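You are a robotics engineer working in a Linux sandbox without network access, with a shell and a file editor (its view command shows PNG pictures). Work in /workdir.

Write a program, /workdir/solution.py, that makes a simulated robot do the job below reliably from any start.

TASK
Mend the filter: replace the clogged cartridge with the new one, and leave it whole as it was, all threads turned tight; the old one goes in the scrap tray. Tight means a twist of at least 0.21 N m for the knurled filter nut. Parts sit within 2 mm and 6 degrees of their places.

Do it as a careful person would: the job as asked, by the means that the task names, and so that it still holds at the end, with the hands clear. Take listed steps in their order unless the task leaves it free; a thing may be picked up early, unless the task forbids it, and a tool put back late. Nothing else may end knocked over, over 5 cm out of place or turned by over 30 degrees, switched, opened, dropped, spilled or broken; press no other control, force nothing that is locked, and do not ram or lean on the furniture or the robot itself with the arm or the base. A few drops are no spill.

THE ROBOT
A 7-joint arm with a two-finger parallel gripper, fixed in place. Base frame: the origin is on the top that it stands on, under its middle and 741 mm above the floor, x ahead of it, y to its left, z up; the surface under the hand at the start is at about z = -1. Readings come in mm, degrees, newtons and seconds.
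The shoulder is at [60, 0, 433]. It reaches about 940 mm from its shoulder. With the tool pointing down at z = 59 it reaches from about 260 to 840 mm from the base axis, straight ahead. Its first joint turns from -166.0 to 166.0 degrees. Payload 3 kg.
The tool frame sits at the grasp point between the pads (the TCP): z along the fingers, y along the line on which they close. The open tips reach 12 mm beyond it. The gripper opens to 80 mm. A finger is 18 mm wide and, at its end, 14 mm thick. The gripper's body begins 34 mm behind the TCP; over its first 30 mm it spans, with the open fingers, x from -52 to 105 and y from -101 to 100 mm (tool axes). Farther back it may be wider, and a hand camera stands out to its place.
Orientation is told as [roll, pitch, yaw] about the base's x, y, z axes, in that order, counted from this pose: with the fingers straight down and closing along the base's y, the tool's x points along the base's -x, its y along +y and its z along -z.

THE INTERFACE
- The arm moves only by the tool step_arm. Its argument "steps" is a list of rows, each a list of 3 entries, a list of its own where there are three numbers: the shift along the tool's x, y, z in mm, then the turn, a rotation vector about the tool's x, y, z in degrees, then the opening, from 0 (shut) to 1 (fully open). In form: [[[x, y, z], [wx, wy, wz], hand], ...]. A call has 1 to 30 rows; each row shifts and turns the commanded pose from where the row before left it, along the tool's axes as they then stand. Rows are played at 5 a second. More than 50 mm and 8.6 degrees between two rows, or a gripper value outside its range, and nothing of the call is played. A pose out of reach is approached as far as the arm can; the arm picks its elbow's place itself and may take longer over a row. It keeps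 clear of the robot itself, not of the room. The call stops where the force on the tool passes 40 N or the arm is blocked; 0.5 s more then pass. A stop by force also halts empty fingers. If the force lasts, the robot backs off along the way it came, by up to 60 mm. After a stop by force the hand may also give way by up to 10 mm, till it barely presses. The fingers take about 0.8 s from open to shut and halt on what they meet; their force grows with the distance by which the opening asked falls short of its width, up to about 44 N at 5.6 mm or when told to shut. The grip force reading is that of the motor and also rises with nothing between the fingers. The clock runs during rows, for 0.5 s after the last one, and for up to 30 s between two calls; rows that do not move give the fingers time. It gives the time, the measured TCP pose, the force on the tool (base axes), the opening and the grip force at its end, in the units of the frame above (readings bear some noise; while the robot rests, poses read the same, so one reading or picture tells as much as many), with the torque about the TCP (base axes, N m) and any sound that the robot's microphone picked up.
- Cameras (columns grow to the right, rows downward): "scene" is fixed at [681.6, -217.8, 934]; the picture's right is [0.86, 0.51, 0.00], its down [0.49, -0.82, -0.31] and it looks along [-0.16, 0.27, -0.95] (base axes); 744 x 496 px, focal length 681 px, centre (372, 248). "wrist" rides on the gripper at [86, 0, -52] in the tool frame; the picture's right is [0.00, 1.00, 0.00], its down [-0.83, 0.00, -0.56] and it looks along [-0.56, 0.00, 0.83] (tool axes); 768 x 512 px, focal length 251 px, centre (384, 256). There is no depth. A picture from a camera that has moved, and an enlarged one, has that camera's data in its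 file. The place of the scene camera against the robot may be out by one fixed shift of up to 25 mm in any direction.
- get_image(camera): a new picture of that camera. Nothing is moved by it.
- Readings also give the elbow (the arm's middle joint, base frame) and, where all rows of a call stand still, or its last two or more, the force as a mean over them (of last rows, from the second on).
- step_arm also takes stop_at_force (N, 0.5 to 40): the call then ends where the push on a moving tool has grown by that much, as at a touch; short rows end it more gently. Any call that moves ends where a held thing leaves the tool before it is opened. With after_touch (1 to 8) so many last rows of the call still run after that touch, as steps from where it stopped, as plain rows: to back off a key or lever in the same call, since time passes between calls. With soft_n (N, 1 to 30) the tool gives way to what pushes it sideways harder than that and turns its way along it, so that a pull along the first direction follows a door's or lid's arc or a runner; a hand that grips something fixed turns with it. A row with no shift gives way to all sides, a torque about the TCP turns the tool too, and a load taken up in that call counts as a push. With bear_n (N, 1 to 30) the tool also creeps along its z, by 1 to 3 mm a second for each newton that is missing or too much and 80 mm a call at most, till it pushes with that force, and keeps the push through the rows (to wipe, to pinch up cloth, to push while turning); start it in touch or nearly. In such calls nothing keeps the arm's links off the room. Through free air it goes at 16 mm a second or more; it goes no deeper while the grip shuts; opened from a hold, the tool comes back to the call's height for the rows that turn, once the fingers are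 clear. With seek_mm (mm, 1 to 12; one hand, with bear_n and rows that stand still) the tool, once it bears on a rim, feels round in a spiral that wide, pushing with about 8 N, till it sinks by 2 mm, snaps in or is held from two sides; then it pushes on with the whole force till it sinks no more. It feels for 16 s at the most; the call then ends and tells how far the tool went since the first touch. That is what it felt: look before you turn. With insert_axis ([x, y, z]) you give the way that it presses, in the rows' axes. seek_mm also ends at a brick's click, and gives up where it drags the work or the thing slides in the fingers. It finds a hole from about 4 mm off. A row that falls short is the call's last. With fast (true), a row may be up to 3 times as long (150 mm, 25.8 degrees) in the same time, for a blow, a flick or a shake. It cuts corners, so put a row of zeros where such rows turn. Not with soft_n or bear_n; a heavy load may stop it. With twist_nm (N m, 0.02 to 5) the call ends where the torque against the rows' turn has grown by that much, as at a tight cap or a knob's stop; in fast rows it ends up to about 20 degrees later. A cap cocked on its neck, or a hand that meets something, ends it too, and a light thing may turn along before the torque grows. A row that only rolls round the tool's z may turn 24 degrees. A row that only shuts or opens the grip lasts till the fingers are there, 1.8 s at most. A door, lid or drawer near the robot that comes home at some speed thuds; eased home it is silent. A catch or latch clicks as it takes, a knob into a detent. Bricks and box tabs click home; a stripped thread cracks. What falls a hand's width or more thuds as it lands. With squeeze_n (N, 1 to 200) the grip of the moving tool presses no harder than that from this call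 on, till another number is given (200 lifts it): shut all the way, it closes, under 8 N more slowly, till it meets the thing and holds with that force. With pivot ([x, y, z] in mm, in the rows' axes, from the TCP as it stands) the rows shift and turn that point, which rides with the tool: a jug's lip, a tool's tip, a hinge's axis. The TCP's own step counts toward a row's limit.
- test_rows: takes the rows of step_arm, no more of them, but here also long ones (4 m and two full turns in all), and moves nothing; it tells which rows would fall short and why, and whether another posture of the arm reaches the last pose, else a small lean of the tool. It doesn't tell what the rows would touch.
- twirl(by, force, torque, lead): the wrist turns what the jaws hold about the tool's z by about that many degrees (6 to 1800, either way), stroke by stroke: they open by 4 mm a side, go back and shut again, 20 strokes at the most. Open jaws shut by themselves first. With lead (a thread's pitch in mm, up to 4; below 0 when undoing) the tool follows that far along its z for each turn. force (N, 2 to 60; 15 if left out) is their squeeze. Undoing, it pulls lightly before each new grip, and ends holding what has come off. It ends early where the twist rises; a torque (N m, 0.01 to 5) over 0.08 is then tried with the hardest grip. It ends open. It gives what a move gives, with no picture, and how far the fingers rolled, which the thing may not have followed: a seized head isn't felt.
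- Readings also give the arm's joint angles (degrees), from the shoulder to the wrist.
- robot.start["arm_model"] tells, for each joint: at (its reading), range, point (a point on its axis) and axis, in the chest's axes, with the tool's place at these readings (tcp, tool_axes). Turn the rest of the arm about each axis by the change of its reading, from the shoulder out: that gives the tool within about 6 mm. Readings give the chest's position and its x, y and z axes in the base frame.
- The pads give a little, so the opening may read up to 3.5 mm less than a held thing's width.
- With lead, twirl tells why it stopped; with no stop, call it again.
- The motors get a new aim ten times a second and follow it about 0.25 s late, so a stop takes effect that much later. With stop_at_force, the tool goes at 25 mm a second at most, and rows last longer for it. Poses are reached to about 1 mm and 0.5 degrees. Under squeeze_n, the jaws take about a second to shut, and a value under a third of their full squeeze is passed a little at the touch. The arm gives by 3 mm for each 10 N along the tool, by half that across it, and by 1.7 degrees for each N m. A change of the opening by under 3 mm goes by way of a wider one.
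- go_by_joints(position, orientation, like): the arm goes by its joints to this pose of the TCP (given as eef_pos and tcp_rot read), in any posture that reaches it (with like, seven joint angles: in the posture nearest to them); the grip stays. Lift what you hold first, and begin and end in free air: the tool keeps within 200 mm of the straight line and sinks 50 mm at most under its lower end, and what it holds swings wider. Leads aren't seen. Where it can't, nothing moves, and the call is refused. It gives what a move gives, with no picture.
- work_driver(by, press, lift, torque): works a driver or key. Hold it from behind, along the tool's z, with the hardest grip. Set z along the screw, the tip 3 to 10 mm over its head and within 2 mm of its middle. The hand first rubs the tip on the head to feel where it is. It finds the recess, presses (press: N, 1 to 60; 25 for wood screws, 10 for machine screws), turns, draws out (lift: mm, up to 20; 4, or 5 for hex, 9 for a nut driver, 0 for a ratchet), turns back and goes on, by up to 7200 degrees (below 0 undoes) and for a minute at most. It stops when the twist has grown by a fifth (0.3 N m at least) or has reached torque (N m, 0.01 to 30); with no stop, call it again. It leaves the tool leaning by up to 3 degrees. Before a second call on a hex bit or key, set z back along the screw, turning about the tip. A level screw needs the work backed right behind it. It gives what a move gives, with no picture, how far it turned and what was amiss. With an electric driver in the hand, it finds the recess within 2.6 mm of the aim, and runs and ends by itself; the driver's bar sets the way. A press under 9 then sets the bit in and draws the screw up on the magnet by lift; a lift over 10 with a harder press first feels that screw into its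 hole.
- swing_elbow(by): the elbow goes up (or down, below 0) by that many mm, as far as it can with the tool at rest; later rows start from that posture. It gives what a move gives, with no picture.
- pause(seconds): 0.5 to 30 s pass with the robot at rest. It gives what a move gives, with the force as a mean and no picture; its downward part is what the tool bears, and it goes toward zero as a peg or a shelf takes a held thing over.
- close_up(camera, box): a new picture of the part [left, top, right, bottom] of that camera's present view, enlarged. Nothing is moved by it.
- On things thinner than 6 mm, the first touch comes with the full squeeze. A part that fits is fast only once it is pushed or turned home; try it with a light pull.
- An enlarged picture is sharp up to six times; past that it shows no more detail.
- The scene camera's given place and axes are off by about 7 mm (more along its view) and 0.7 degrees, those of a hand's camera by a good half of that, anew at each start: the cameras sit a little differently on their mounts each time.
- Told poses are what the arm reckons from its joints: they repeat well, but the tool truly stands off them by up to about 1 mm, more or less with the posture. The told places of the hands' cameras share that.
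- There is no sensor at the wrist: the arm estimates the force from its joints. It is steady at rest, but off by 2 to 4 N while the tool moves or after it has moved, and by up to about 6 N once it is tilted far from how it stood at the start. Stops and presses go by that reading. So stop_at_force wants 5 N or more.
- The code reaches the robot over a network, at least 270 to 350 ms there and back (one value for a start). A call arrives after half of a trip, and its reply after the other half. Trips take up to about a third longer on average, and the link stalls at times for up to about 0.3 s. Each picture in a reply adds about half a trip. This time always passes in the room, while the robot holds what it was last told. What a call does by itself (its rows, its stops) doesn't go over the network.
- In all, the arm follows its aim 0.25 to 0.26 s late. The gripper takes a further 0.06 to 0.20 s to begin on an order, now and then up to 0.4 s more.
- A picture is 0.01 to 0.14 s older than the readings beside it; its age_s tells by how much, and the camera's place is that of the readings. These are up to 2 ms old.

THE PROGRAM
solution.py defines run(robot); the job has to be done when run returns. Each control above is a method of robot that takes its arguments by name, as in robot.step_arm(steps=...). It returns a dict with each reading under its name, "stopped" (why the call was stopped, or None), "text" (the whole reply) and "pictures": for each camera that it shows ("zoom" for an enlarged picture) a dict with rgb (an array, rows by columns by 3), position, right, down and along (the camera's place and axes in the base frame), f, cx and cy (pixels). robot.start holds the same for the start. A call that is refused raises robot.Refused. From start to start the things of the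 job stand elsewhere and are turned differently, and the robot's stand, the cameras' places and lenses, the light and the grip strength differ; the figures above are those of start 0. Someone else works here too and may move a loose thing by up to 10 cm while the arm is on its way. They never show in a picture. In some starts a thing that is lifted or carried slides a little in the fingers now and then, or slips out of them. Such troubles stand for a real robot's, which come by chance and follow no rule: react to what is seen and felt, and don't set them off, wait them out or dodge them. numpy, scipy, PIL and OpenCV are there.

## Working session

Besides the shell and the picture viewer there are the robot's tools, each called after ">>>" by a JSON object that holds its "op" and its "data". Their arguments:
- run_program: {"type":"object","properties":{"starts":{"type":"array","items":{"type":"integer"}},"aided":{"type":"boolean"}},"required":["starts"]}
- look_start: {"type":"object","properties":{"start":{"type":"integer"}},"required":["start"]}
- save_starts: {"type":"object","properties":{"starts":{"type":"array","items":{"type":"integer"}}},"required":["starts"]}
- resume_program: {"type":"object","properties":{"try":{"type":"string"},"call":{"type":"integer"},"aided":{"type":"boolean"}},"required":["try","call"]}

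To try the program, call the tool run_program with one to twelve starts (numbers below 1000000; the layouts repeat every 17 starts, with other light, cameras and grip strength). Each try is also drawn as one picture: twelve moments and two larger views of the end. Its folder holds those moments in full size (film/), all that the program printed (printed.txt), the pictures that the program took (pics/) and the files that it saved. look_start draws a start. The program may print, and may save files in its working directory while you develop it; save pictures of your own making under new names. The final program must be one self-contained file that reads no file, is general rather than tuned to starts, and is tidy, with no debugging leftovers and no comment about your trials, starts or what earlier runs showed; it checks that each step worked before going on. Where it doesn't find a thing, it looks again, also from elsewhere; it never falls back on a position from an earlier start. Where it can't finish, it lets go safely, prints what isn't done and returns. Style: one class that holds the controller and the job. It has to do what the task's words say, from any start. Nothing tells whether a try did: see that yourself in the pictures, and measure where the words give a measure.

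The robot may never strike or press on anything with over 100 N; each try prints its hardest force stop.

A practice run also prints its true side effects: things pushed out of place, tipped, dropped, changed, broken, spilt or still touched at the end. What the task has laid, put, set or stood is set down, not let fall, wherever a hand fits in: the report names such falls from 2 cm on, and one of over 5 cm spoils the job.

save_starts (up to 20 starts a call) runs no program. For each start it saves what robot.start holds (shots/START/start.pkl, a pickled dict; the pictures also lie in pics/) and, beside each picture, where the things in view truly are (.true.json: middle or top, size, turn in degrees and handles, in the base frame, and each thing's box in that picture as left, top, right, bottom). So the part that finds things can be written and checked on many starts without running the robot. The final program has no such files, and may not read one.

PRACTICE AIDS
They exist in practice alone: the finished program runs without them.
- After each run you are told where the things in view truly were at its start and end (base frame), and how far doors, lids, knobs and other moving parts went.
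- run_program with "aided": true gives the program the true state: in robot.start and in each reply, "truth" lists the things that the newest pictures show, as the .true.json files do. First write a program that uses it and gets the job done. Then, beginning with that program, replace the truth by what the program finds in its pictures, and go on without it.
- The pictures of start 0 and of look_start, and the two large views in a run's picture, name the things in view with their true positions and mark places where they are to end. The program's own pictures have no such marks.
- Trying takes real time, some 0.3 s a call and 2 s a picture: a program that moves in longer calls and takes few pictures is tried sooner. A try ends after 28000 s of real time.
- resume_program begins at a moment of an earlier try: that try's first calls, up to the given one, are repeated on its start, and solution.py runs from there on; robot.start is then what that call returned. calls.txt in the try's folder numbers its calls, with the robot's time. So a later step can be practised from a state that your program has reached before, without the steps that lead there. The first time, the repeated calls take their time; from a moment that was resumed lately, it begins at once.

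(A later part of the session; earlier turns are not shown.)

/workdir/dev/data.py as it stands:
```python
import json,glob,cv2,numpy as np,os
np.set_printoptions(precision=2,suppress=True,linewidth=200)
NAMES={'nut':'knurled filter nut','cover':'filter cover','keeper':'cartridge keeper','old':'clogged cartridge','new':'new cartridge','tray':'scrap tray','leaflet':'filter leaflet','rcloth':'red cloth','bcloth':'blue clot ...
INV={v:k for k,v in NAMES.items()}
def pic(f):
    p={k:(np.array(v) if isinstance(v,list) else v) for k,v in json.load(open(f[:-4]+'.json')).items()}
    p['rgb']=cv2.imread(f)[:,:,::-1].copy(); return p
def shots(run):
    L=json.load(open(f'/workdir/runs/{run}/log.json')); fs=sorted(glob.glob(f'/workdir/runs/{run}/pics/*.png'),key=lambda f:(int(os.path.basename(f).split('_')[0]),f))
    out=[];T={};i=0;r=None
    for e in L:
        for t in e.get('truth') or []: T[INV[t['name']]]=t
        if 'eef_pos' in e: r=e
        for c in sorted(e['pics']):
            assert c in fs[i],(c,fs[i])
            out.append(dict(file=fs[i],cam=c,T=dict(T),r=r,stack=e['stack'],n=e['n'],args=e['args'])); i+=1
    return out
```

>>> {"op": "run_program", "data": {"starts": [25,26,27,28,29,30,31,32,33,34,35,36], "aided": false}}

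```text
start 25: the program ran to its end; ended at 585 s after 342 calls; force stops 0; side effects: none; picture: runs/020_start25/film.png
truly, at the start (base frame, mm): new cartridge middle [520.0, -102.0, 22.0], turned 63.0 degrees; filter cover middle [760.0, -11.0, 61.0], turned 0.0 degrees; knurled filter nut middle [760.0, -11.0, 106.0], turned 0.0 degrees; scrap tray top [700.0, -148.0, 3.0], turned 5.0 degrees; blue cloth middle [391.0, 78.0, 15.0], its own corners [[388.0, 133.0, -1.0], [358.0, 89.0, -1.0], [394.0, -2.0, 1.0], [462.0, 84.0, 0.0]], 24% lying open; red cloth middle [391.0, -97.0, 16.0], its own corners [[452.0, -107.0, -1.0], [380.0, -168.0, 1.0], [343.0, -73.0, -1.0], [342.0, -95.0, 59.0]], 20% lying open; filter leaflet middle [854.0, 249.0, 131.0], turned -20.0 degrees
truly, at the end (base frame, mm): filter cover middle [761.0, -11.0, 61.0], turned 0.0 degrees; knurled filter nut middle [760.0, -11.0, 106.0], turned -61.0 degrees; clogged cartridge middle [701.0, -148.0, 26.0], turned -29.0 degrees; scrap tray top [700.0, -148.0, 3.0], turned 5.0 degrees; scrap tray middle [700.0, -148.0, 10.0], turned -175.0 degrees
The filter is mended.

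start 26: the program ran to its end; ended at 557 s after 342 calls; force stops 0; side effects: none; picture: runs/020_start26/film.png
truly, at the start (base frame, mm): new cartridge middle [556.0, 58.0, 22.0], turned 114.0 degrees; filter cover middle [610.0, -61.0, 61.0], turned 0.0 degrees; knurled filter nut middle [610.0, -61.0, 106.0], turned 0.0 degrees; scrap tray top [528.0, -182.0, 3.0], turned 145.0 degrees; red cloth middle [241.0, -147.0, 16.0], its own corners [[302.0, -157.0, -1.0], [230.0, -218.0, 1.0], [193.0, -123.0, -1.0], [191.0, -145.0, 59.0]], 20% lying open; scrap tray middle [528.0, -182.0, 10.0], turned -35.0 degrees
truly, at the end (base frame, mm): filter cover middle [610.0, -62.0, 61.0], turned 0.0 degrees; knurled filter nut middle [610.0, -61.0, 106.0], turned -60.0 degrees; clogged cartridge middle [528.0, -183.0, 26.0], turned 0.0 degrees; scrap tray top [528.0, -182.0, 3.0], turned 145.0 degrees; scrap tray middle [528.0, -182.0, 10.0], turned -35.0 degrees
The filter is mended.

start 27: the program ran to its end; ended at 589 s after 369 calls; force stops 0; side effects: none; picture: runs/020_start27/film.png
truly, at the start (base frame, mm): new cartridge middle [699.0, 196.0, 22.0], turned -39.0 degrees; filter cover middle [710.0, 89.0, 61.0], turned 0.0 degrees; knurled filter nut middle [710.0, 89.0, 106.0], turned 0.0 degrees; scrap tray top [534.0, -60.0, 3.0], turned 88.0 degrees; blue cloth middle [341.0, 178.0, 15.0], its own corners [[338.0, 233.0, -1.0], [308.0, 189.0, -1.0], [344.0, 98.0, 1.0], [412.0, 184.0, 0.0]], 24% lying open
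truly, at the end (base frame, mm): filter cover middle [710.0, 88.0, 61.0], turned 0.0 degrees; knurled filter nut middle [710.0, 89.0, 106.0], turned -69.0 degrees; clogged cartridge middle [535.0, -60.0, 26.0], turned 30.0 degrees; scrap tray top [534.0, -60.0, 3.0], turned 88.0 degrees; scrap tray middle [534.0, -60.0, 10.0], turned -92.0 degrees; red cloth middle [341.0, 2.0, 16.0], its own corners [[402.0, -7.0, -1.0], [330.0, -69.0, 1.0], [293.0, 27.0, -1.0], [292.0, 5.0, 59.0]], 20% lying open
The filter is mended.

start 28: the program ran to its end; ended at 538 s after 347 calls; force stops 0; side effects: none; picture: runs/020_start28/film.png
truly, at the start (base frame, mm): new cartridge middle [683.0, -100.0, 22.0], turned -22.0 degrees; filter cover middle [710.0, -11.0, 61.0], turned 0.0 degrees; knurled filter nut middle [710.0, -11.0, 106.0], turned 0.0 degrees; scrap tray top [565.0, -38.0, 3.0], turned -42.0 degrees; filter leaflet middle [591.0, 288.0, 131.0], turned 7.0 degrees; blue cloth middle [341.0, 78.0, 15.0], its own corners [[338.0, 133.0, -1.0], [308.0, 89.0, -1.0], [344.0, -2.0, 1.0], [412.0, 84.0, 0.0]], 24% lying open
truly, at the end (base frame, mm): filter cover middle [711.0, -12.0, 61.0], turned 0.0 degrees; knurled filter nut middle [710.0, -11.0, 106.0], turned -91.0 degrees; clogged cartridge middle [565.0, -38.0, 26.0], turned -1.0 degrees; scrap tray top [565.0, -38.0, 3.0], turned -42.0 degrees; scrap tray middle [565.0, -38.0, 10.0], turned 138.0 degrees; filter leaflet middle [591.0, 288.0, 131.0], turned 7.0 degrees; red cloth middle [341.0, -98.0, 16.0], its own corners [[402.0, -107.0, -1.0], [330.0, -169.0, 1.0], [293.0, -73.0, -1.0], [291.0, -95.0, 59.0]], 20% lying open; blue cloth middle [341.0, 78.0, 15.0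], its own corners [[338.0, 133.0, -1.0], [308.0, 89.0, -1.0], [344.0, -2.0, 1.0], [412.0, 84.0, 0.0]], 24% lying open
The filter is mended.

start 29: the program ran to its end; ended at 642 s after 373 calls; force stops 0; side effects: none; picture: runs/020_start29/film.png
truly, at the start (base frame, mm): new cartridge middle [616.0, 115.0, 22.0], turned 36.0 degrees; filter cover middle [660.0, 39.0, 61.0], turned 0.0 degrees; knurled filter nut middle [660.0, 39.0, 106.0], turned 0.0 degrees; scrap tray top [471.0, -98.0, 3.0], turned 78.0 degrees; scrap tray middle [471.0, -98.0, 10.0], turned -102.0 degrees; red cloth middle [291.0, -48.0, 16.0], its own corners [[352.0, -57.0, -1.0], [280.0, -119.0, 1.0], [243.0, -23.0, -1.0], [241.0, -45.0, 59.0]], 20% lying open
truly, at the end (base frame, mm): filter cover middle [660.0, 38.0, 61.0], turned 0.0 degrees; knurled filter nut middle [660.0, 39.0, 106.0], turned -64.0 degrees; clogged cartridge middle [471.0, -99.0, 26.0], turned 0.0 degrees; scrap tray top [471.0, -98.0, 3.0], turned 78.0 degrees; scrap tray middle [471.0, -98.0, 10.0], turned -102.0 degrees; red cloth middle [291.0, -48.0, 16.0], its own corners [[352.0, -57.0, -1.0], [280.0, -119.0, 1.0], [243.0, -23.0, -1.0], [241.0, -45.0, 59.0]], 20% lying open; blue cloth middle [291.0, 128.0, 15.0], its own corners [[288.0, 183.0, -1.0], [258.0, 139.0, -1.0], [294.0, 48.0, 1.0], [362.0, 134.0, 0.0]], 24% lying open
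The filter is mended.

start 30: the program ran to its end; ended at 567 s after 359 calls; force stops 0; side effects: none; picture: runs/020_start30/film.png
truly, at the start (base frame, mm): new cartridge middle [642.0, 126.0, 22.0], turned -94.0 degrees; filter cover middle [660.0, 39.0, 61.0], turned 0.0 degrees; knurled filter nut middle [660.0, 39.0, 106.0], turned 0.0 degrees; scrap tray top [510.0, 49.0, 3.0], turned 180.0 degrees; filter leaflet middle [636.0, 311.0, 131.0], turned 15.0 degrees; scrap tray middle [510.0, 49.0, 10.0], turned 0.0 degrees; blue cloth middle [291.0, 128.0, 15.0], its own corners [[288.0, 183.0, -1.0], [258.0, 139.0, -1.0], [294.0, 48.0, 1.0], [362.0, 134.0, 0.0]], 24% lying open
truly, at the end (base frame, mm): filter cover middle [661.0, 39.0, 61.0], turned 0.0 degrees; knurled filter nut middle [660.0, 39.0, 106.0], turned -60.0 degrees; clogged cartridge middle [510.0, 50.0, 26.0], turned -7.0 degrees; scrap tray top [510.0, 49.0, 3.0], turned 180.0 degrees; scrap tray middle [510.0, 49.0, 10.0], turned 0.0 degrees; filter leaflet middle [636.0, 311.0, 131.0], turned 15.0 degrees; blue cloth middle [291.0, 128.0, 15.0], its own corners [[288.0, 183.0, -1.0], [258.0, 139.0, -1.0], [294.0, 48.0, 1.0], [362.0, 134.0, 0.0]], 24% lying open
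The filter is mended.

start 31: the program ran to its end; ended at 547 s after 341 calls; force stops 0; side effects: none; picture: runs/020_start31/film.png
truly, at the start (base frame, mm): new cartridge middle [762.0, -172.0, 22.0], turned 126.0 degrees; filter cover middle [760.0, -11.0, 61.0], turned 0.0 degrees; knurled filter nut middle [760.0, -11.0, 106.0], turned 0.0 degrees; scrap tray top [610.0, -1.0, 3.0], turned 180.0 degrees; blue cloth middle [391.0, 78.0, 15.0], its own corners [[388.0, 133.0, -1.0], [358.0, 89.0, -1.0], [394.0, -2.0, 1.0], [462.0, 84.0, 0.0]], 24% lying open; red cloth middle [391.0, -98.0, 16.0], its own corners [[452.0, -107.0, -1.0], [380.0, -169.0, 1.0], [343.0, -73.0, -1.0], [341.0, -95.0, 59.0]], 20% lying open; scrap tray middle [610.0, -1.0, 10.0], turned 0.0 degrees
truly, at the end (base frame, mm): filter cover middle [760.0, -11.0, 61.0], turned 0.0 degrees; knurled filter nut middle [760.0, -11.0, 106.0], turned -61.0 degrees; clogged cartridge middle [610.0, -2.0, 26.0], turned 0.0 degrees; scrap tray top [610.0, -1.0, 3.0], turned 180.0 degrees; scrap tray middle [610.0, -1.0, 10.0], turned 0.0 degrees; filter leaflet middle [798.0, 302.0, 131.0], turned -2.0 degrees; blue cloth middle [391.0, 78.0, 15.0], its own corners [[388.0, 133.0, -1.0], [358.0, 89.0, -1.0], [394.0, -2.0, 1.0], [462.0, 84.0, 0.0]], 24% lying open; red cloth middle [391.0, -98.0, 16.0], its own corners [[452.0, -107.0, -1.0], [380.0, -169.0, 1.0], [343.0, -73.0, -1.0], [341.0, -95.0, 59.0]], 20% lying open
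The filter is mended.

start 32: the program ran to its end; ended at 577 s after 340 calls; force stops 0; side effects: none; picture: runs/020_start32/film.png
truly, at the start (base frame, mm): new cartridge middle [590.0, -112.0, 22.0], turned 160.0 degrees; filter cover middle [660.0, 39.0, 61.0], turned 0.0 degrees; knurled filter nut middle [660.0, 39.0, 106.0], turned 0.0 degrees; scrap tray top [510.0, 49.0, 3.0], turned 180.0 degrees; red cloth middle [291.0, -48.0, 16.0], its own corners [[352.0, -57.0, -1.0], [280.0, -119.0, 1.0], [243.0, -23.0, -1.0], [241.0, -45.0, 59.0]], 20% lying open; scrap tray middle [510.0, 49.0, 10.0], turned 0.0 degrees
truly, at the end (base frame, mm): filter cover middle [660.0, 39.0, 61.0], turned 0.0 degrees; knurled filter nut middle [660.0, 39.0, 106.0], turned -63.0 degrees; clogged cartridge middle [510.0, 49.0, 26.0], turned 0.0 degrees; scrap tray top [510.0, 49.0, 3.0], turned 180.0 degrees; scrap tray middle [510.0, 49.0, 10.0], turned 0.0 degrees; filter leaflet middle [586.0, 307.0, 131.0], turned 1.0 degrees; blue cloth middle [291.0, 128.0, 15.0], its own corners [[288.0, 183.0, -1.0], [258.0, 139.0, -1.0], [294.0, 48.0, 1.0], [362.0, 134.0, 0.0]], 24% lying open; red cloth middle [291.0, -48.0, 16.0], its own corners [[352.0, -57.0, -1.0], [280.0, -119.0, 1.0], [243.0, -23.0, -1.0], [241.0, -45.0, 59.0]], 20% lying open
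The filter is mended.

start 33: the program ran to its end; ended at 606 s after 370 calls; force stops 0; side effects: none; picture: runs/020_start33/film.png
truly, at the start (base frame, mm): new cartridge middle [557.0, 60.0, 22.0], turned -164.0 degrees; filter cover middle [660.0, 39.0, 61.0], turned 0.0 degrees; knurled filter nut middle [660.0, 39.0, 106.0], turned 0.0 degrees; scrap tray top [673.0, -88.0, 3.0], turned -166.0 degrees; filter leaflet middle [624.0, 286.0, 131.0], turned 17.0 degrees; blue cloth middle [291.0, 128.0, 15.0], its own corners [[288.0, 183.0, -1.0], [258.0, 139.0, -1.0], [294.0, 48.0, 1.0], [362.0, 134.0, 0.0]], 24% lying open
truly, at the end (base frame, mm): filter cover middle [660.0, 39.0, 61.0], turned -29.0 degrees; knurled filter nut middle [660.0, 39.0, 106.0], turned -60.0 degrees; clogged cartridge middle [673.0, -88.0, 26.0], turned 0.0 degrees; scrap tray top [673.0, -88.0, 3.0], turned -166.0 degrees; scrap tray middle [673.0, -88.0, 10.0], turned 14.0 degrees
The filter is mended.

start 34: the program ran to its end; ended at 691 s after 424 calls; force stops 0; side effects: none; picture: runs/020_start34/film.png
truly, at the start (base frame, mm): new cartridge middle [553.0, -78.0, 22.0], turned 94.0 degrees; filter cover middle [610.0, 39.0, 61.0], turned 0.0 degrees; knurled filter nut middle [610.0, 39.0, 106.0], turned 0.0 degrees; scrap tray top [460.0, 49.0, 3.0], turned 180.0 degrees; scrap tray middle [460.0, 49.0, 10.0], turned 0.0 degrees; red cloth middle [241.0, -47.0, 16.0], its own corners [[302.0, -57.0, -1.0], [230.0, -118.0, 1.0], [193.0, -23.0, -1.0], [191.0, -45.0, 59.0]], 20% lying open
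truly, at the end (base frame, mm): filter cover middle [609.0, 38.0, 61.0], turned 34.0 degrees; knurled filter nut middle [610.0, 39.0, 106.0], turned -60.0 degrees; clogged cartridge middle [460.0, 48.0, 26.0], turned 0.0 degrees; scrap tray top [460.0, 49.0, 3.0], turned 180.0 degrees; scrap tray middle [460.0, 49.0, 10.0], turned 0.0 degrees; filter leaflet middle [648.0, 293.0, 131.0], turned -16.0 degrees; blue cloth middle [241.0, 128.0, 15.0], its own corners [[238.0, 183.0, -1.0], [208.0, 139.0, -1.0], [244.0, 48.0, 1.0], [312.0, 134.0, 0.0]], 24% lying open; red cloth middle [241.0, -47.0, 16.0], its own corners [[302.0, -57.0, -1.0], [230.0, -118.0, 1.0], [193.0, -23.0, -1.0], [191.0, -45.0, 59.0]], 20% lying open
Trying again: the filter cover slipped out of the fingers.
Trying again: the filter cover slipped out of the fingers.
The filter is mended.

start 35: the program ran to its end; ended at 569 s after 344 calls; force stops 0; side effects: none; picture: runs/020_start35/film.png
truly, at the start (base frame, mm): new cartridge middle [721.0, -91.0, 22.0], turned 3.0 degrees; filter cover middle [660.0, 39.0, 61.0], turned 0.0 degrees; knurled filter nut middle [660.0, 39.0, 106.0], turned 0.0 degrees; scrap tray top [510.0, 49.0, 3.0], turned 180.0 degrees; scrap tray middle [510.0, 49.0, 10.0], turned 0.0 degrees; red cloth middle [291.0, -47.0, 16.0], its own corners [[352.0, -57.0, -1.0], [280.0, -118.0, 1.0], [243.0, -23.0, -1.0], [242.0, -45.0, 59.0]], 20% lying open; blue cloth middle [291.0, 128.0, 15.0], its own corners [[288.0, 183.0, -1.0], [258.0, 139.0, -1.0], [294.0, 48.0, 1.0], [362.0, 134.0, 0.0]], 24% lying open; filter leaflet middle [610.0, 283.0, 131.0], turned -4.0 degrees
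truly, at the end (base frame, mm): filter cover middle [660.0, 40.0, 61.0], turned 0.0 degrees; knurled filter nut middle [660.0, 39.0, 106.0], turned -136.0 degrees; clogged cartridge middle [509.0, 49.0, 26.0], turned 0.0 degrees; scrap tray top [510.0, 49.0, 3.0], turned 180.0 degrees; scrap tray middle [510.0, 49.0, 10.0], turned 0.0 degrees; filter leaflet middle [610.0, 283.0, 131.0], turned -4.0 degrees; blue cloth middle [291.0, 128.0, 15.0], its own corners [[288.0, 183.0, -1.0], [258.0, 139.0, -1.0], [294.0, 48.0, 1.0], [362.0, 134.0, 0.0]], 24% lying open; red cloth middle [291.0, -47.0, 16.0], its own corners [[352.0, -57.0, -1.0], [280.0, -118.0, 1.0], [243.0, -23.0, -1.0], [242.0, -45.0, 59.0]], 20% lying open
The filter is mended.

start 36: the program ran to its end; ended at 582 s after 358 calls; force stops 0; side effects: none; picture: runs/020_start36/film.png
truly, at the start (base frame, mm): new cartridge middle [490.0, -44.0, 22.0], turned 171.0 degrees; filter cover middle [610.0, -61.0, 61.0], turned 0.0 degrees; knurled filter nut middle [610.0, -61.0, 106.0], turned 0.0 degrees; scrap tray top [565.0, -165.0, 3.0], turned 130.0 degrees; scrap tray middle [565.0, -165.0, 10.0], turned -50.0 degrees; blue cloth middle [241.0, 28.0, 15.0], its own corners [[238.0, 83.0, -1.0], [208.0, 39.0, -1.0], [244.0, -52.0, 1.0], [312.0, 34.0, 0.0]], 24% lying open; filter leaflet middle [686.0, 170.0, 131.0], turned -18.0 degrees
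truly, at the end (base frame, mm): filter cover middle [610.0, -61.0, 61.0], turned 0.0 degrees; knurled filter nut middle [610.0, -61.0, 106.0], turned -59.0 degrees; clogged cartridge middle [566.0, -166.0, 26.0], turned 30.0 degrees; scrap tray top [565.0, -166.0, 3.0], turned 130.0 degrees; scrap tray middle [565.0, -166.0, 10.0], turned -50.0 degrees; filter leaflet middle [686.0, 170.0, 131.0], turned -18.0 degrees
The filter is mended.
```

View /workdir/runs/020_start34/film.png

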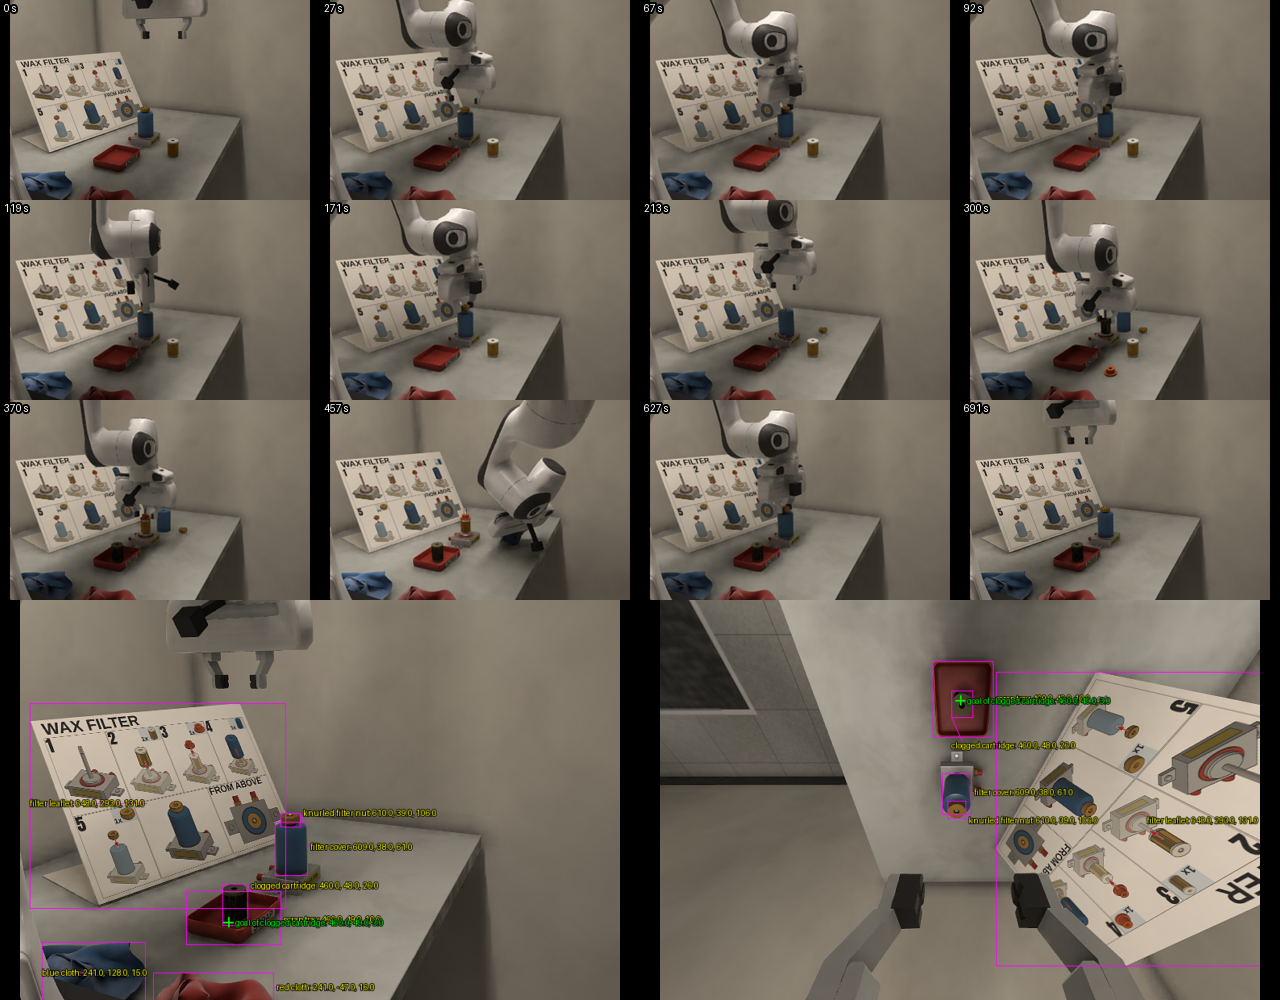

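```bash
cd /workdir && ls runs/020_start34 runs/020_start34/film; ls runs/020_start34/pics | wc -l; ls runs/016_start15; cat runs/016_start15/trace.txt | head -70; sed -n 1,60p dev/dv.py
```

```text
runs/020_start34:
calls.txt
film
film.png
pics
printed.txt
solution.py

runs/020_start34/film:
00_0s.png
01_27s.png
02_67s.png
03_92s.png
04_119s.png
05_171s.png
06_213s.png
07_300s.png
08_370s.png
09_457s.png
10_627s.png
11_691s.png
224
calls.txt
film
film.png
log.json
pics
printed.txt
solution.py
trace.txt
0 t0 > survey 
mount [-5.6  2.3  8.  -0.1 -0.2 -0.1] rod [660.1  37.8] leaflet 1104 spots 922 tray [509.9  47.2   0. ]
20 t30 > search new cartridge
32 t51   examine new cartridge like 0.84 mid [ 589.9 -112.6   21.3] tilt 0.1 | err [-0.1 -0.6 -0.7] 0
35 t58   confirm filter nut like 0.87 mid [659.5  37.7 106.8] tilt 0.7 | err [-0.5 -1.3  0.8] 0
35 t58 > unscrew_nut 
39 t64   confirm filter nut like 0.83 mid [660.3  38.8 106.7] tilt 0.6 | err [ 0.3 -0.2  0.7] 0
40 t66 > close_on filter nut [ 660.4   37.6  114.1    0.  -100. ] w 29.0
42 t70 > let_go  [660.   38.6 114.7   0.1 125.8] w 43.9
45 t75   confirm filter nut like 0.81 mid [660.2  38.8 107.3] tilt 0.5 | err [ 0.2 -0.2  0.3] 0
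46 t76 > close_on filter nut [ 660.5   37.9  114.4   -0.3 -100. ] w 29.2
48 t81 > let_go  [660.5  38.5 114.9   0.  125.1] w 43.3
51 t86   confirm filter nut like 0.83 mid [660.   38.7 108.1] tilt 0.1 | err [-0.  -0.3  0.1] 0
52 t87 > close_on filter nut [ 660.3   37.5  114.7   -0.1 -100.1] w 28.9
54 t92 > let_go  [659.4  37.9 114.2   0.1 125.1] w 43.7
57 t97   confirm filter nut like 0.82 mid [660.3  38.9 108.9] tilt 0.4 | err [ 0.3 -0.1  0.9] 0
58 t98 > close_on filter nut [660.3  37.9 115.6  -0.3 -99.6] w 29.4
60 t103 > let_go  [660.1  37.1 115.3   0.1 125.1] w 43.4
63 t107   confirm filter nut like 0.82 mid [660.   38.8 109.6] tilt 0.3 | err [ 0.  -0.2  0.6] 0
64 t109 > close_on filter nut [660.3  37.1 116.3   0.  -99.6] w 28.7
66 t114 > let_go  [660.1  37.4 116.1   0.2 124.9] w 43.7
69 t118   confirm filter nut like 0.83 mid [660.2  38.9 110.2] tilt 0.2 | err [ 0.2 -0.1  0.2] 0
70 t120 > close_on filter nut [ 660.4   37.2  117.7    0.  -100. ] w 29.4
72 t124 > let_go  [659.9  39.1 118.3   0.1 125.9] w 43.4
75 t129   confirm filter nut like 0.84 mid [660.2  38.9 111.3] tilt 0.1 | err [ 0.2 -0.1  0.3] 0
76 t131 > close_on filter nut [ 660.5   37.5  118.6   -0.1 -100. ] w 28.7
78 t135 > let_go  [660.2  37.  118.    0.3 125. ] w 43.7
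81 t140   confirm filter nut like 0.85 mid [660.   38.6 111.8] tilt 0.5 | err [ 0.  -0.4 -0.2] 0
82 t141 > close_on filter nut [ 660.2   37.   118.7   -0.1 -100. ] w 29.4
84 t146 > let_go  [659.6  39.2 119.4   0.2 125.6] w 43.4
87 t151   confirm filter nut like 0.82 mid [659.9  38.8 112.8] tilt 0.4 | err [-0.1 -0.2  0.8] 0
88 t152 > close_on filter nut [ 660.4   37.2  119.6   -0.2 -100.2] w 28.7
91 t159 > let_go  [660.4  36.9 120.5  -0.1 124.9] w 43.7
94 t164   confirm filter nut like 0.86 mid [660.1  38.3 113.4] tilt 0.6 | err [ 0.1 -0.7  0.4] 0
95 t165 > close_on filter nut [ 660.3   36.8  120.9    0.  -100.2] w 29.4
99 t172   confirm filter nut like 0.91 mid [660.3  36.  123.4] tilt 1.4 | err [-0.7 -1.  -0.6] 0
100 t172 > set_down 
104 t181 > let_go  [749.6 112.9  14.6   1.7  -0.1] w 43.4
108 t184   confirm filter nut like 0.90 mid [746.8 112.5   7.3] tilt 1.0 | err [-0.2 -0.5  0.3] 0
111 t188   confirm filter cover like 0.91 mid [660.3  38.   60.8] tilt 0.1 | err [ 0.3 -1.  -0.2] 0
111 t188 > take filter cover
115 t193   confirm filter cover like 0.80 mid [659.9  37.8  61. ] tilt 0.0 | err [-0.1 -1.2  0. ] 0
115 t193 > close_on filter cover [660.8  38.2  85.8   0.   -0.1] w 49.8
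118 t197   confirm filter cover like 0.80 mid [660.   37.9  70.7] tilt 0.0 | err [-0.  -1.1 -0.3] 0
119 t197 > set_down 
123 t205 > let_go  [737.6 -42.1  60.4   0.   -0.1] w 65.8
127 t209   confirm filter cover like 0.97 mid [736.9 -42.5  35.4] tilt 0.1 | err [-0.1 -1.5 -0.6] 0
129 t211   confirm cartridge keeper like 0.90 mid [660.1  37.7  84.2] tilt 0.1 | err [ 0.1 -1.3  0.2] 0
129 t211 > take cartridge keeper
133 t215   confirm cartridge keeper like 0.90 mid [659.8  37.5  84.1] tilt 0.0 | err [-0.2 -1.5  0.1] 0
133 t215 > close_on cartridge keeper [660.9  37.6  95.4   0.    0.3] w 21.1
136 t218   confirm cartridge keeper like 0.85 mid [659.5  37.4  92. ] tilt 0.4 | err [ 0.5 -0.6 -0. ] 0
137 t218 > set_down 
139 t223 > let_go  [520.6 -77.8  31.6   0.   -0.1] w 48.8
140 t225 EXC the cartridge keeper slipped out of the fingers at [520.6 -77.8  31.6   0.   -0.1]
140 t225 > free_hand 
141 t226 > search cartridge keeper
153 t245   examine cartridge keeper like 0.96 mid [559.6 -56.    5.7] tilt 0.1 | err [-0.4 -1.  -0.3] 0
156 t252   confirm clogged cartridge like 0.84 mid [660.2  38.2  53.5] tilt 0.2 | err [ 0.2 -0.8 -0.5] 0
156 t252 > locate_tray 
158 t255 > take clogged cartridge
162 t260   confirm clogged cartridge like 0.85 mid [660.3  38.3  53.5] tilt 0.2 | err [ 0.3 -0.7 -0.5] 0
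162 t260 > close_on clogged cartridge [660.1  37.8  77.7   0.   -0.1] w 31.1
165 t263   confirm clogged cartridge like 0.84 mid [659.6  37.7  63.4] tilt 0.4 | err [-0.4 -1.3  0.4] 0
166 t263 > set_down 
170 t271 > let_go  [510.6  47.6  49.5   0.   -0.1] w 48.1
174 t274   confirm clogged cartridge like 0.89 mid [510.3  46.9  25.4] tilt 0.2 | err [ 0.3 -1.1 -0.6] 0
174 t274 > locate_tray 
179 t280   confirm new cartridge like 0.85 mid [ 589.6 -112.8   21.3] tilt 0.1 | err [-0.4 -0.8 -0.7] 0
179 t280 > take new cartridge
from data import *
import main
from main import *
from vt import tool,grid
PART={'nut':NUT,'cover':COVER,'keeper':KEEPER,'new':NEW,'old':OLD}
def log(run): return json.load(open(f'/workdir/runs/{run}/log.json'))
def job(run):
    L=log(run); j=FilterJob.__new__(FilterJob); j.cast=np.array(L[0]['cast']); j.mount=np.array(L[0]['mount']); j.rod=np.array(L[0]['rod']); return j
def view(j,e):
    j.reading=e['r']; return j.view_of(pic(e['file']))
def draw(v,items,size=400,whole=False,cls=False):
    im=np.clip(v.rgb[:,:,::-1]*1.3,0,255).astype(np.uint8).copy()
    if cls: im=np.array([[128,128,128],[0,0,255],[0,120,255],[0,220,220],[0,120,60],[255,0,0]],np.uint8)[v.colours]
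    im[v.hidden>0]//=2
    allp=np.vstack([project(v,visible_edges(s,p,v.eye)[0]) for s,p in items]+[np.empty((0,2))])
    if whole: c=np.array([384,256]); h=300
    else: c=(allp.min(0)+allp.max(0))/2; h=(allp.max(0)-allp.min(0)).max()*.6+4
    k=size/2/h
    im=cv2.warpAffine(im,np.array([[k,0,size/2-k*c[0]],[0,k,size/2-k*c[1]]]),(size,size))
    for q in (allp-c)*k+size/2: cv2.circle(im,tuple(np.round(np.clip(q,-1e4,1e4)*16).astype(int)),8,(0,255,0),-1,cv2.LINE_AA,4)
    return im
def rows(run,a,b):
    for e in log(run)[a:b+1]:
        if 'eef_pos' in e: print(e['n'],e['time'],e['eef_pos'],e['tcp_rot'],e['ft_force'],e['width'],e['args'],e['rows'],(e['stopped'] or '')[:50],e['stack'][:3])
def jrows(run,a,b):
    for e in log(run)[a:b+1]:
        if 'eef_pos' in e: print(e['n'],*[np.round(e[k]).astype(int) for k in('eef_pos','tcp_rot','joint angles','elbow')],e['rows'],(e['stopped'] or '')[8:40],'/'.join(e['stack'][1:4]))
```

```bash
cd /workdir && sed -n 70,125p runs/016_start15/trace.txt; ls runs/016_start15/pics | grep zoom | tr '\n' ' '; cat dev/vt.py | head -30
```

```text
179 t280 > take new cartridge
183 t284   confirm new cartridge like 0.87 mid [ 589.5 -112.8   21.5] tilt 0.1 | err [-0.5 -0.8 -0.5] 0
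183 t284 > close_on new cartridge [ 590.1 -112.5   45.3    0.2    0. ] w 30.6
186 t288   confirm new cartridge like 0.88 mid [ 589.2 -112.9   31.6] tilt 0.1 | err [-0.8 -0.9 -0.4] 0
186 t288 > slide_on 
187 t290 > let_go  [638.6  -7.  127.    0.2   0. ] w 47.7
188 t292 EXC the new cartridge slipped out of the fingers at [638.6  -7.  127.    0.2   0. ]
188 t292 > free_hand 
190 t294 > search new cartridge
202 t312   examine new cartridge like 0.87 mid [645.2 -45.1  14.1] tilt 90.0 | err [ 0.2 -1.1 -0.9] 90
202 t312 > take new cartridge
207 t322   confirm new cartridge like 0.95 mid [645.6 -45.   14.2] tilt 89.8 | err [ 0.6 -1.  -0.8] 90
207 t322 > close_on new cartridge [638.1 -49.5  16.9 -25.   31.1] w 30.6
210 t325   confirm new cartridge like 0.90 mid [645.8 -45.5  23.8] tilt 89.2 | err [-0.2 -0.5 -0.2] 90
211 t325 > set_down 
215 t337 > let_go  [664.  -93.5  32.7  58.  -90. ] w 48.4
220 t344   confirm new cartridge like 0.86 mid [663.3 -93.2  21.7] tilt 0.2 | err [-0.7 -1.2 -1.3] 173
220 t344 > take new cartridge
225 t352   confirm new cartridge like 0.85 mid [662.9 -93.5  21.7] tilt 0.2 | err [-1.1 -1.5 -1.3] 173
225 t352 > close_on new cartridge [663.5 -93.5  46.2   0.1   0.2] w 30.4
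228 t355   confirm new cartridge like 0.90 mid [663.1 -93.9  31.2] tilt 0.1 | err [ 0.1 -0.9  0.2] 180
228 t355 > slide_on 
231 t359   confirm new cartridge like 0.86 mid [660.2  37.4 140.4] tilt 0.4 | err [-0.8 -0.6  0.4] 180
234 t363   confirm new cartridge like 0.87 mid [660.6  38.1 117.4] tilt 0.4 | err [-0.4 -0.9  0.4] 180
235 t370 SEEK topped in row 1: it sank and bears again, or is held from two sides; the commanded pose is now the measured one
237 t371   confirm new cartridge like 0.83 mid [660.6  37.9  53.8] tilt 0.2 | err [-0.4 -1.1 -0.2] 180
237 t371 > let_go  [661.   38.4  78.1  -0.1   0. ] w 48.4
241 t375   confirm new cartridge like 0.82 mid [660.4  38.   53.5] tilt 0.2 | err [-0.6 -1.  -0.5] 180
243 t378   confirm cartridge keeper like 0.97 mid [559.4 -56.    5.9] tilt 0.1 | err [-0.6 -1.  -0.1] 0
243 t378 > take cartridge keeper
248 t384   confirm cartridge keeper like 0.97 mid [559.5 -56.    6.1] tilt 0.2 | err [-0.5 -1.   0.1] 0
248 t384 > close_on cartridge keeper [559.3 -55.9  15.7   0.  -15.1] w 20.4
251 t387   confirm cartridge keeper like 0.96 mid [559.9 -56.7  15.2] tilt 0.2 | err [-0.1 -1.7  9.2] 0
251 t387 > slide_on 
254 t391   confirm cartridge keeper like 0.98 mid [659.7  38.9 124.7] tilt 0.1 | err [ 99.7  93.9 118.7] 0
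257 t395   confirm cartridge keeper like 0.89 mid [660.2  36.8 101.4] tilt 0.1 | err [100.2  91.8  95.4] 0
258 t401 SEEK topped in row 1: it sank and bears again, or is held from two sides; the commanded pose is now the measured one
260 t402   confirm cartridge keeper like 0.87 mid [660.2  37.6  83.8] tilt 0.1 | err [ 0.2 -1.4 -0.2] 0
260 t402 > let_go  [659.8  38.   93.8  -0.1  -0.2] w 48.6
264 t406   confirm cartridge keeper like 0.89 mid [660.2  37.6  83.8] tilt 0.0 | err [ 0.2 -1.4 -0.2] 0
266 t408   confirm filter cover like 0.97 mid [736.8 -42.6  35.5] tilt 0.1 | err [-0.2 -1.6 -0.5] 0
266 t408 > take filter cover
270 t413   confirm filter cover like 0.85 mid [736.9 -42.5  35.5] tilt 0.1 | err [-0.1 -1.5 -0.5] 0
270 t413 > close_on filter cover [737.  -42.4  60.2   0.1   0. ] w 49.8
273 t416   confirm filter cover like 0.85 mid [737.  -43.   45.4] tilt 0.2 | err [ 0.  -1.   0.4] 0
273 t416 > slide_on 
276 t420   confirm filter cover like 0.86 mid [659.   37.6 153.4] tilt 0.2 | err [ 0.  -1.4  0.4] 0
280 t430   confirm filter cover like 0.81 mid [660.9  37.9  61.2] tilt 0.1 | err [-0.1 -1.1  0.2] 0
280 t430 > let_go  [660.7  38.3  85.9   0.3   0. ] w 65.8
284 t434   confirm filter cover like 0.91 mid [660.8  37.8  60.7] tilt 0.0 | err [-0.2 -1.2 -0.3] 0
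286 t437   confirm filter nut like 0.91 mid [746.6 112.2   7.2] tilt 0.9 | err [-0.4 -0.8  0.2] 0
286 t437 > take filter nut
290 t441   confirm filter nut like 0.90 mid [746.2 112.2   6.9] tilt 0.7 | err [-0.8 -0.8 -0.1] 0
290 t441 > close_on filter nut [746.4 111.8  14.3  -0.1   0. ] w 29.4
293 t444   confirm filter nut like 0.91 mid [747.  112.   16.8] tilt 1.0 | err [ 0.  -1.  -0.2] 0
293 t444 > slide_on 
011_zoom.json 011_zoom.png 014_zoom.json 014_zoom.png 017_zoom.json 017_zoom.png 019_zoom.json 019_zoom.png 022_zoom.json 022_zoom.png 024_zoom.json 024_zoom.png 032_zoom.json 032_zoom.png 036_zoom.json 036_zoom.png 040_zoom.json 040_zoom.png 044_zoom.json 044_zoom.png 049_zoom.json 049_zoom.png 056_zoom.json 056_zoom.png 064_zoom.json 064_zoom.png 072_zoom.json 072_zoom.png 080_zoom.json 080_zoom.png 088_zoom.json 088_zoom.png 095_zoom.json 095_zoom.png 102_zoom.json 102_zoom.png 110_zoom.json 110_zoom.png 118_zoom.json 118_zoom.png 124_zoom.json 124_zoom.png 134_zoom.json 134_zoom.png 137_zoom.json 137_zoom.png 142_zoom.json 142_zoom.png 145_zoom.json 145_zoom.png 155_zoom.json 155_zoom.png 157_zoom.json 157_zoom.png 162_zoom.json 162_zoom.png 165_zoom.json 165_zoom.png 177_zoom.json 177_zoom.png 181_zoom.json 181_zoom.png 184_zoom.json 184_zoom.png 188_zoom.json 188_zoom.png 194_zoom.json 194_zoom.png 197_zoom.json 197_zoom.png 207_zoom.json 207_zoom.png 213_zoom.json 213_zoom.png 217_zoom.json 217_zoom.png 220_zoom.json 220_zoom.png 231_zoom.json 231_zoom.png 234_zoom.json 234_zoom.png 238_zoom.json 238_zoom.png 243_zoom.json 243_zoom.png 246_zoom.json 246_zoom.png 257_zoom.json 257_zoom.png 263_zoom.json 263_zoom.png 266_zoom.json 266_zoom.png 269_zoom.json 269_zoom.png 272_zoom.json 272_zoom.png 276_zoom.json 276_zoom.png 280_zoom.json 280_zoom.png 282_zoom.json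 282_zoom.png 287_zoom.json 287_zoom.png 290_zoom.json 290_zoom.png 294_zoom.json 294_zoom.png 297_zoom.json 297_zoom.png 300_zoom.json 300_zoom.png 304_zoom.json 304_zoom.png 306_zoom.json 306_zoom.png 311_zoom.json 311_zoom.png 314_zoom.json 314_zoom.png 317_zoom.json 317_zoom.png 321_zoom.json 321_zoom.png 325_zoom.json 325_zoom.png 328_zoom.json 328_zoom.png 332_zoom.json 332_zoom.png 335_zoom.json 335_zoom.png 339_zoom.json 339_zoom.png 342_zoom.json 342_zoom.png 348_zoom.json 348_zoom.png 352_zoom.json 352_zoom.png 359_zoom.json 359_zoom.png 367_zoom.json 367_zoom.png 374_zoom.json 374_zoom.png 382_zoom.json 382_zoom.png 389_zoom.json 389_zoom.png 397_zoom.json 397_zoom.png 404_zoom.json 404_zoom.png 411_zoom.json 411_zoom.png 419_zoom.json 419_zoom.png 426_zoom.json 426_zoom.png 432_zoom.json 432_zoom.png 440_zoom.json 440_zoom.png from data import *
from vision import *
def mkview(p,cast,mount=np.zeros(6),hid=None):
    rgb=p['rgb'].astype(np.float32)/cast
    A=Rotation.from_matrix(np.column_stack([p['right'],p['down'],p['along']])).as_matrix()
    v=View(rgb,classify(rgb),np.zeros(rgb.shape[:2],np.uint8),p['position'],A,p['f'],np.array([p['cx'],p['cy']])-.5)
    return remount(v,mount)
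def remount(v,m): return v._replace(eye=v.eye+v.axes@m[:3],axes=v.axes@Rotation.from_rotvec(m[3:],degrees=True).as_matrix())
def tool(r): return np.array(r['eef_pos']),Rotation.from_euler('xyz',r['tcp_rot'],degrees=True).as_matrix()@np.diag([-1,1,-1.])
def hide(v,r):
    P,R=tool(r); w=r['width']/2
    for s in (-1,1):
        fill_hull(v.hidden,project(v,P+np.array([[x,s*y,z] for x in(-10,10) for y in (w-.5,w+16) for z in (-10,13)])@R.T),1)
    return v
def draw(v,items,crop=None,size=400):
    im=np.clip(v.rgb[:,:,::-1]*1.3,0,255).astype(np.uint8).copy(); im[v.hidden>0]//=2
    allp=np.vstack([project(v,visible_edges(s,p,v.eye)[0]) for s,p in items])
    c=(allp.min(0)+allp.max(0))/2; h=(allp.max(0)-allp.min(0)).max()*.56+4; k=size/2/h
    im=cv2.warpAffine(im,np.array([[k,0,size/2-k*c[0]],[0,k,size/2-k*c[1]]]),(size,size))
    for q in (allp-c)*k+size/2: cv2.circle(im,tuple(np.round(q*16).astype(int)),8,(0,255,0),-1,cv2.LINE_AA,4)
    return im
def grid(ims,cols,f='/workdir/m.png'):
    ims=list(ims)
    while len(ims)%cols: ims.append(ims[0]*0)
    cv2.imwrite(f,np.vstack([np.hstack(ims[i:i+cols]) for i in range(0,len(ims),cols)]))
def calibrate(S,verbose=True,ims=None):
    cast=colour_cast(pic(S[2]['file'])['rgb']); Z=[x for x in S if x['cam']=='zoom'][:6]
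    sh=stacked((COVER,0),(NUT,74)); V=[mkview(pic(x['file']),cast) for x in Z]
    tr=np.array(S[2]['T']['cover']['centre'])-[0,0,37]
    x=np.r_[np.zeros(6),tr[:2]]
```

```bash
cd /workdir && python3 -c "
import cv2,numpy as np
ims=[cv2.convertScaleAbs(cv2.resize(cv2.imread(f'runs/016_start15/pics/{n}_zoom.png'),(600,400)),alpha=1.3) for n in ('238','243','287','294','311','314')]
cv2.imwrite('m.png',np.vstack([np.hstack(ims[i:i+2]) for i in (0,2,4)]))"
```

```text
(no output)
```

View /workdir/m.png

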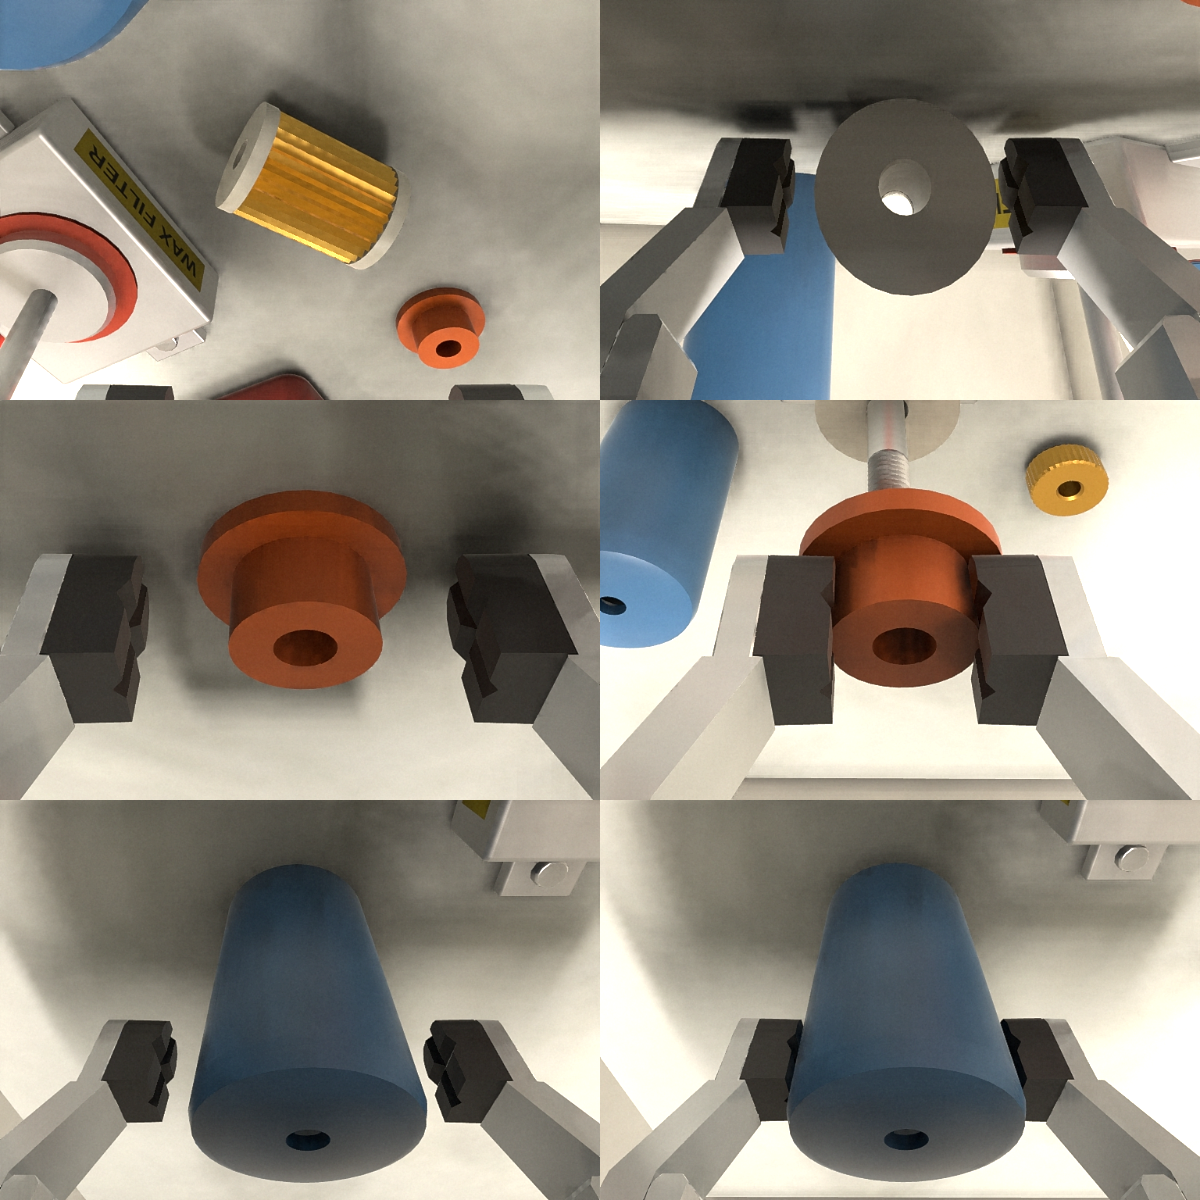

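```bash
cd /workdir && python3 -c "
import cv2,numpy as np
ims=[cv2.convertScaleAbs(cv2.resize(cv2.imread(f'runs/016_start15/pics/{n}_zoom.png'),(600,400)),alpha=1.1) for n in ('217','266','213','263')]
cv2.imwrite('m.png',np.vstack([np.hstack(ims[i:i+2]) for i in (0,2)]))"
```

```text
(no output)
```

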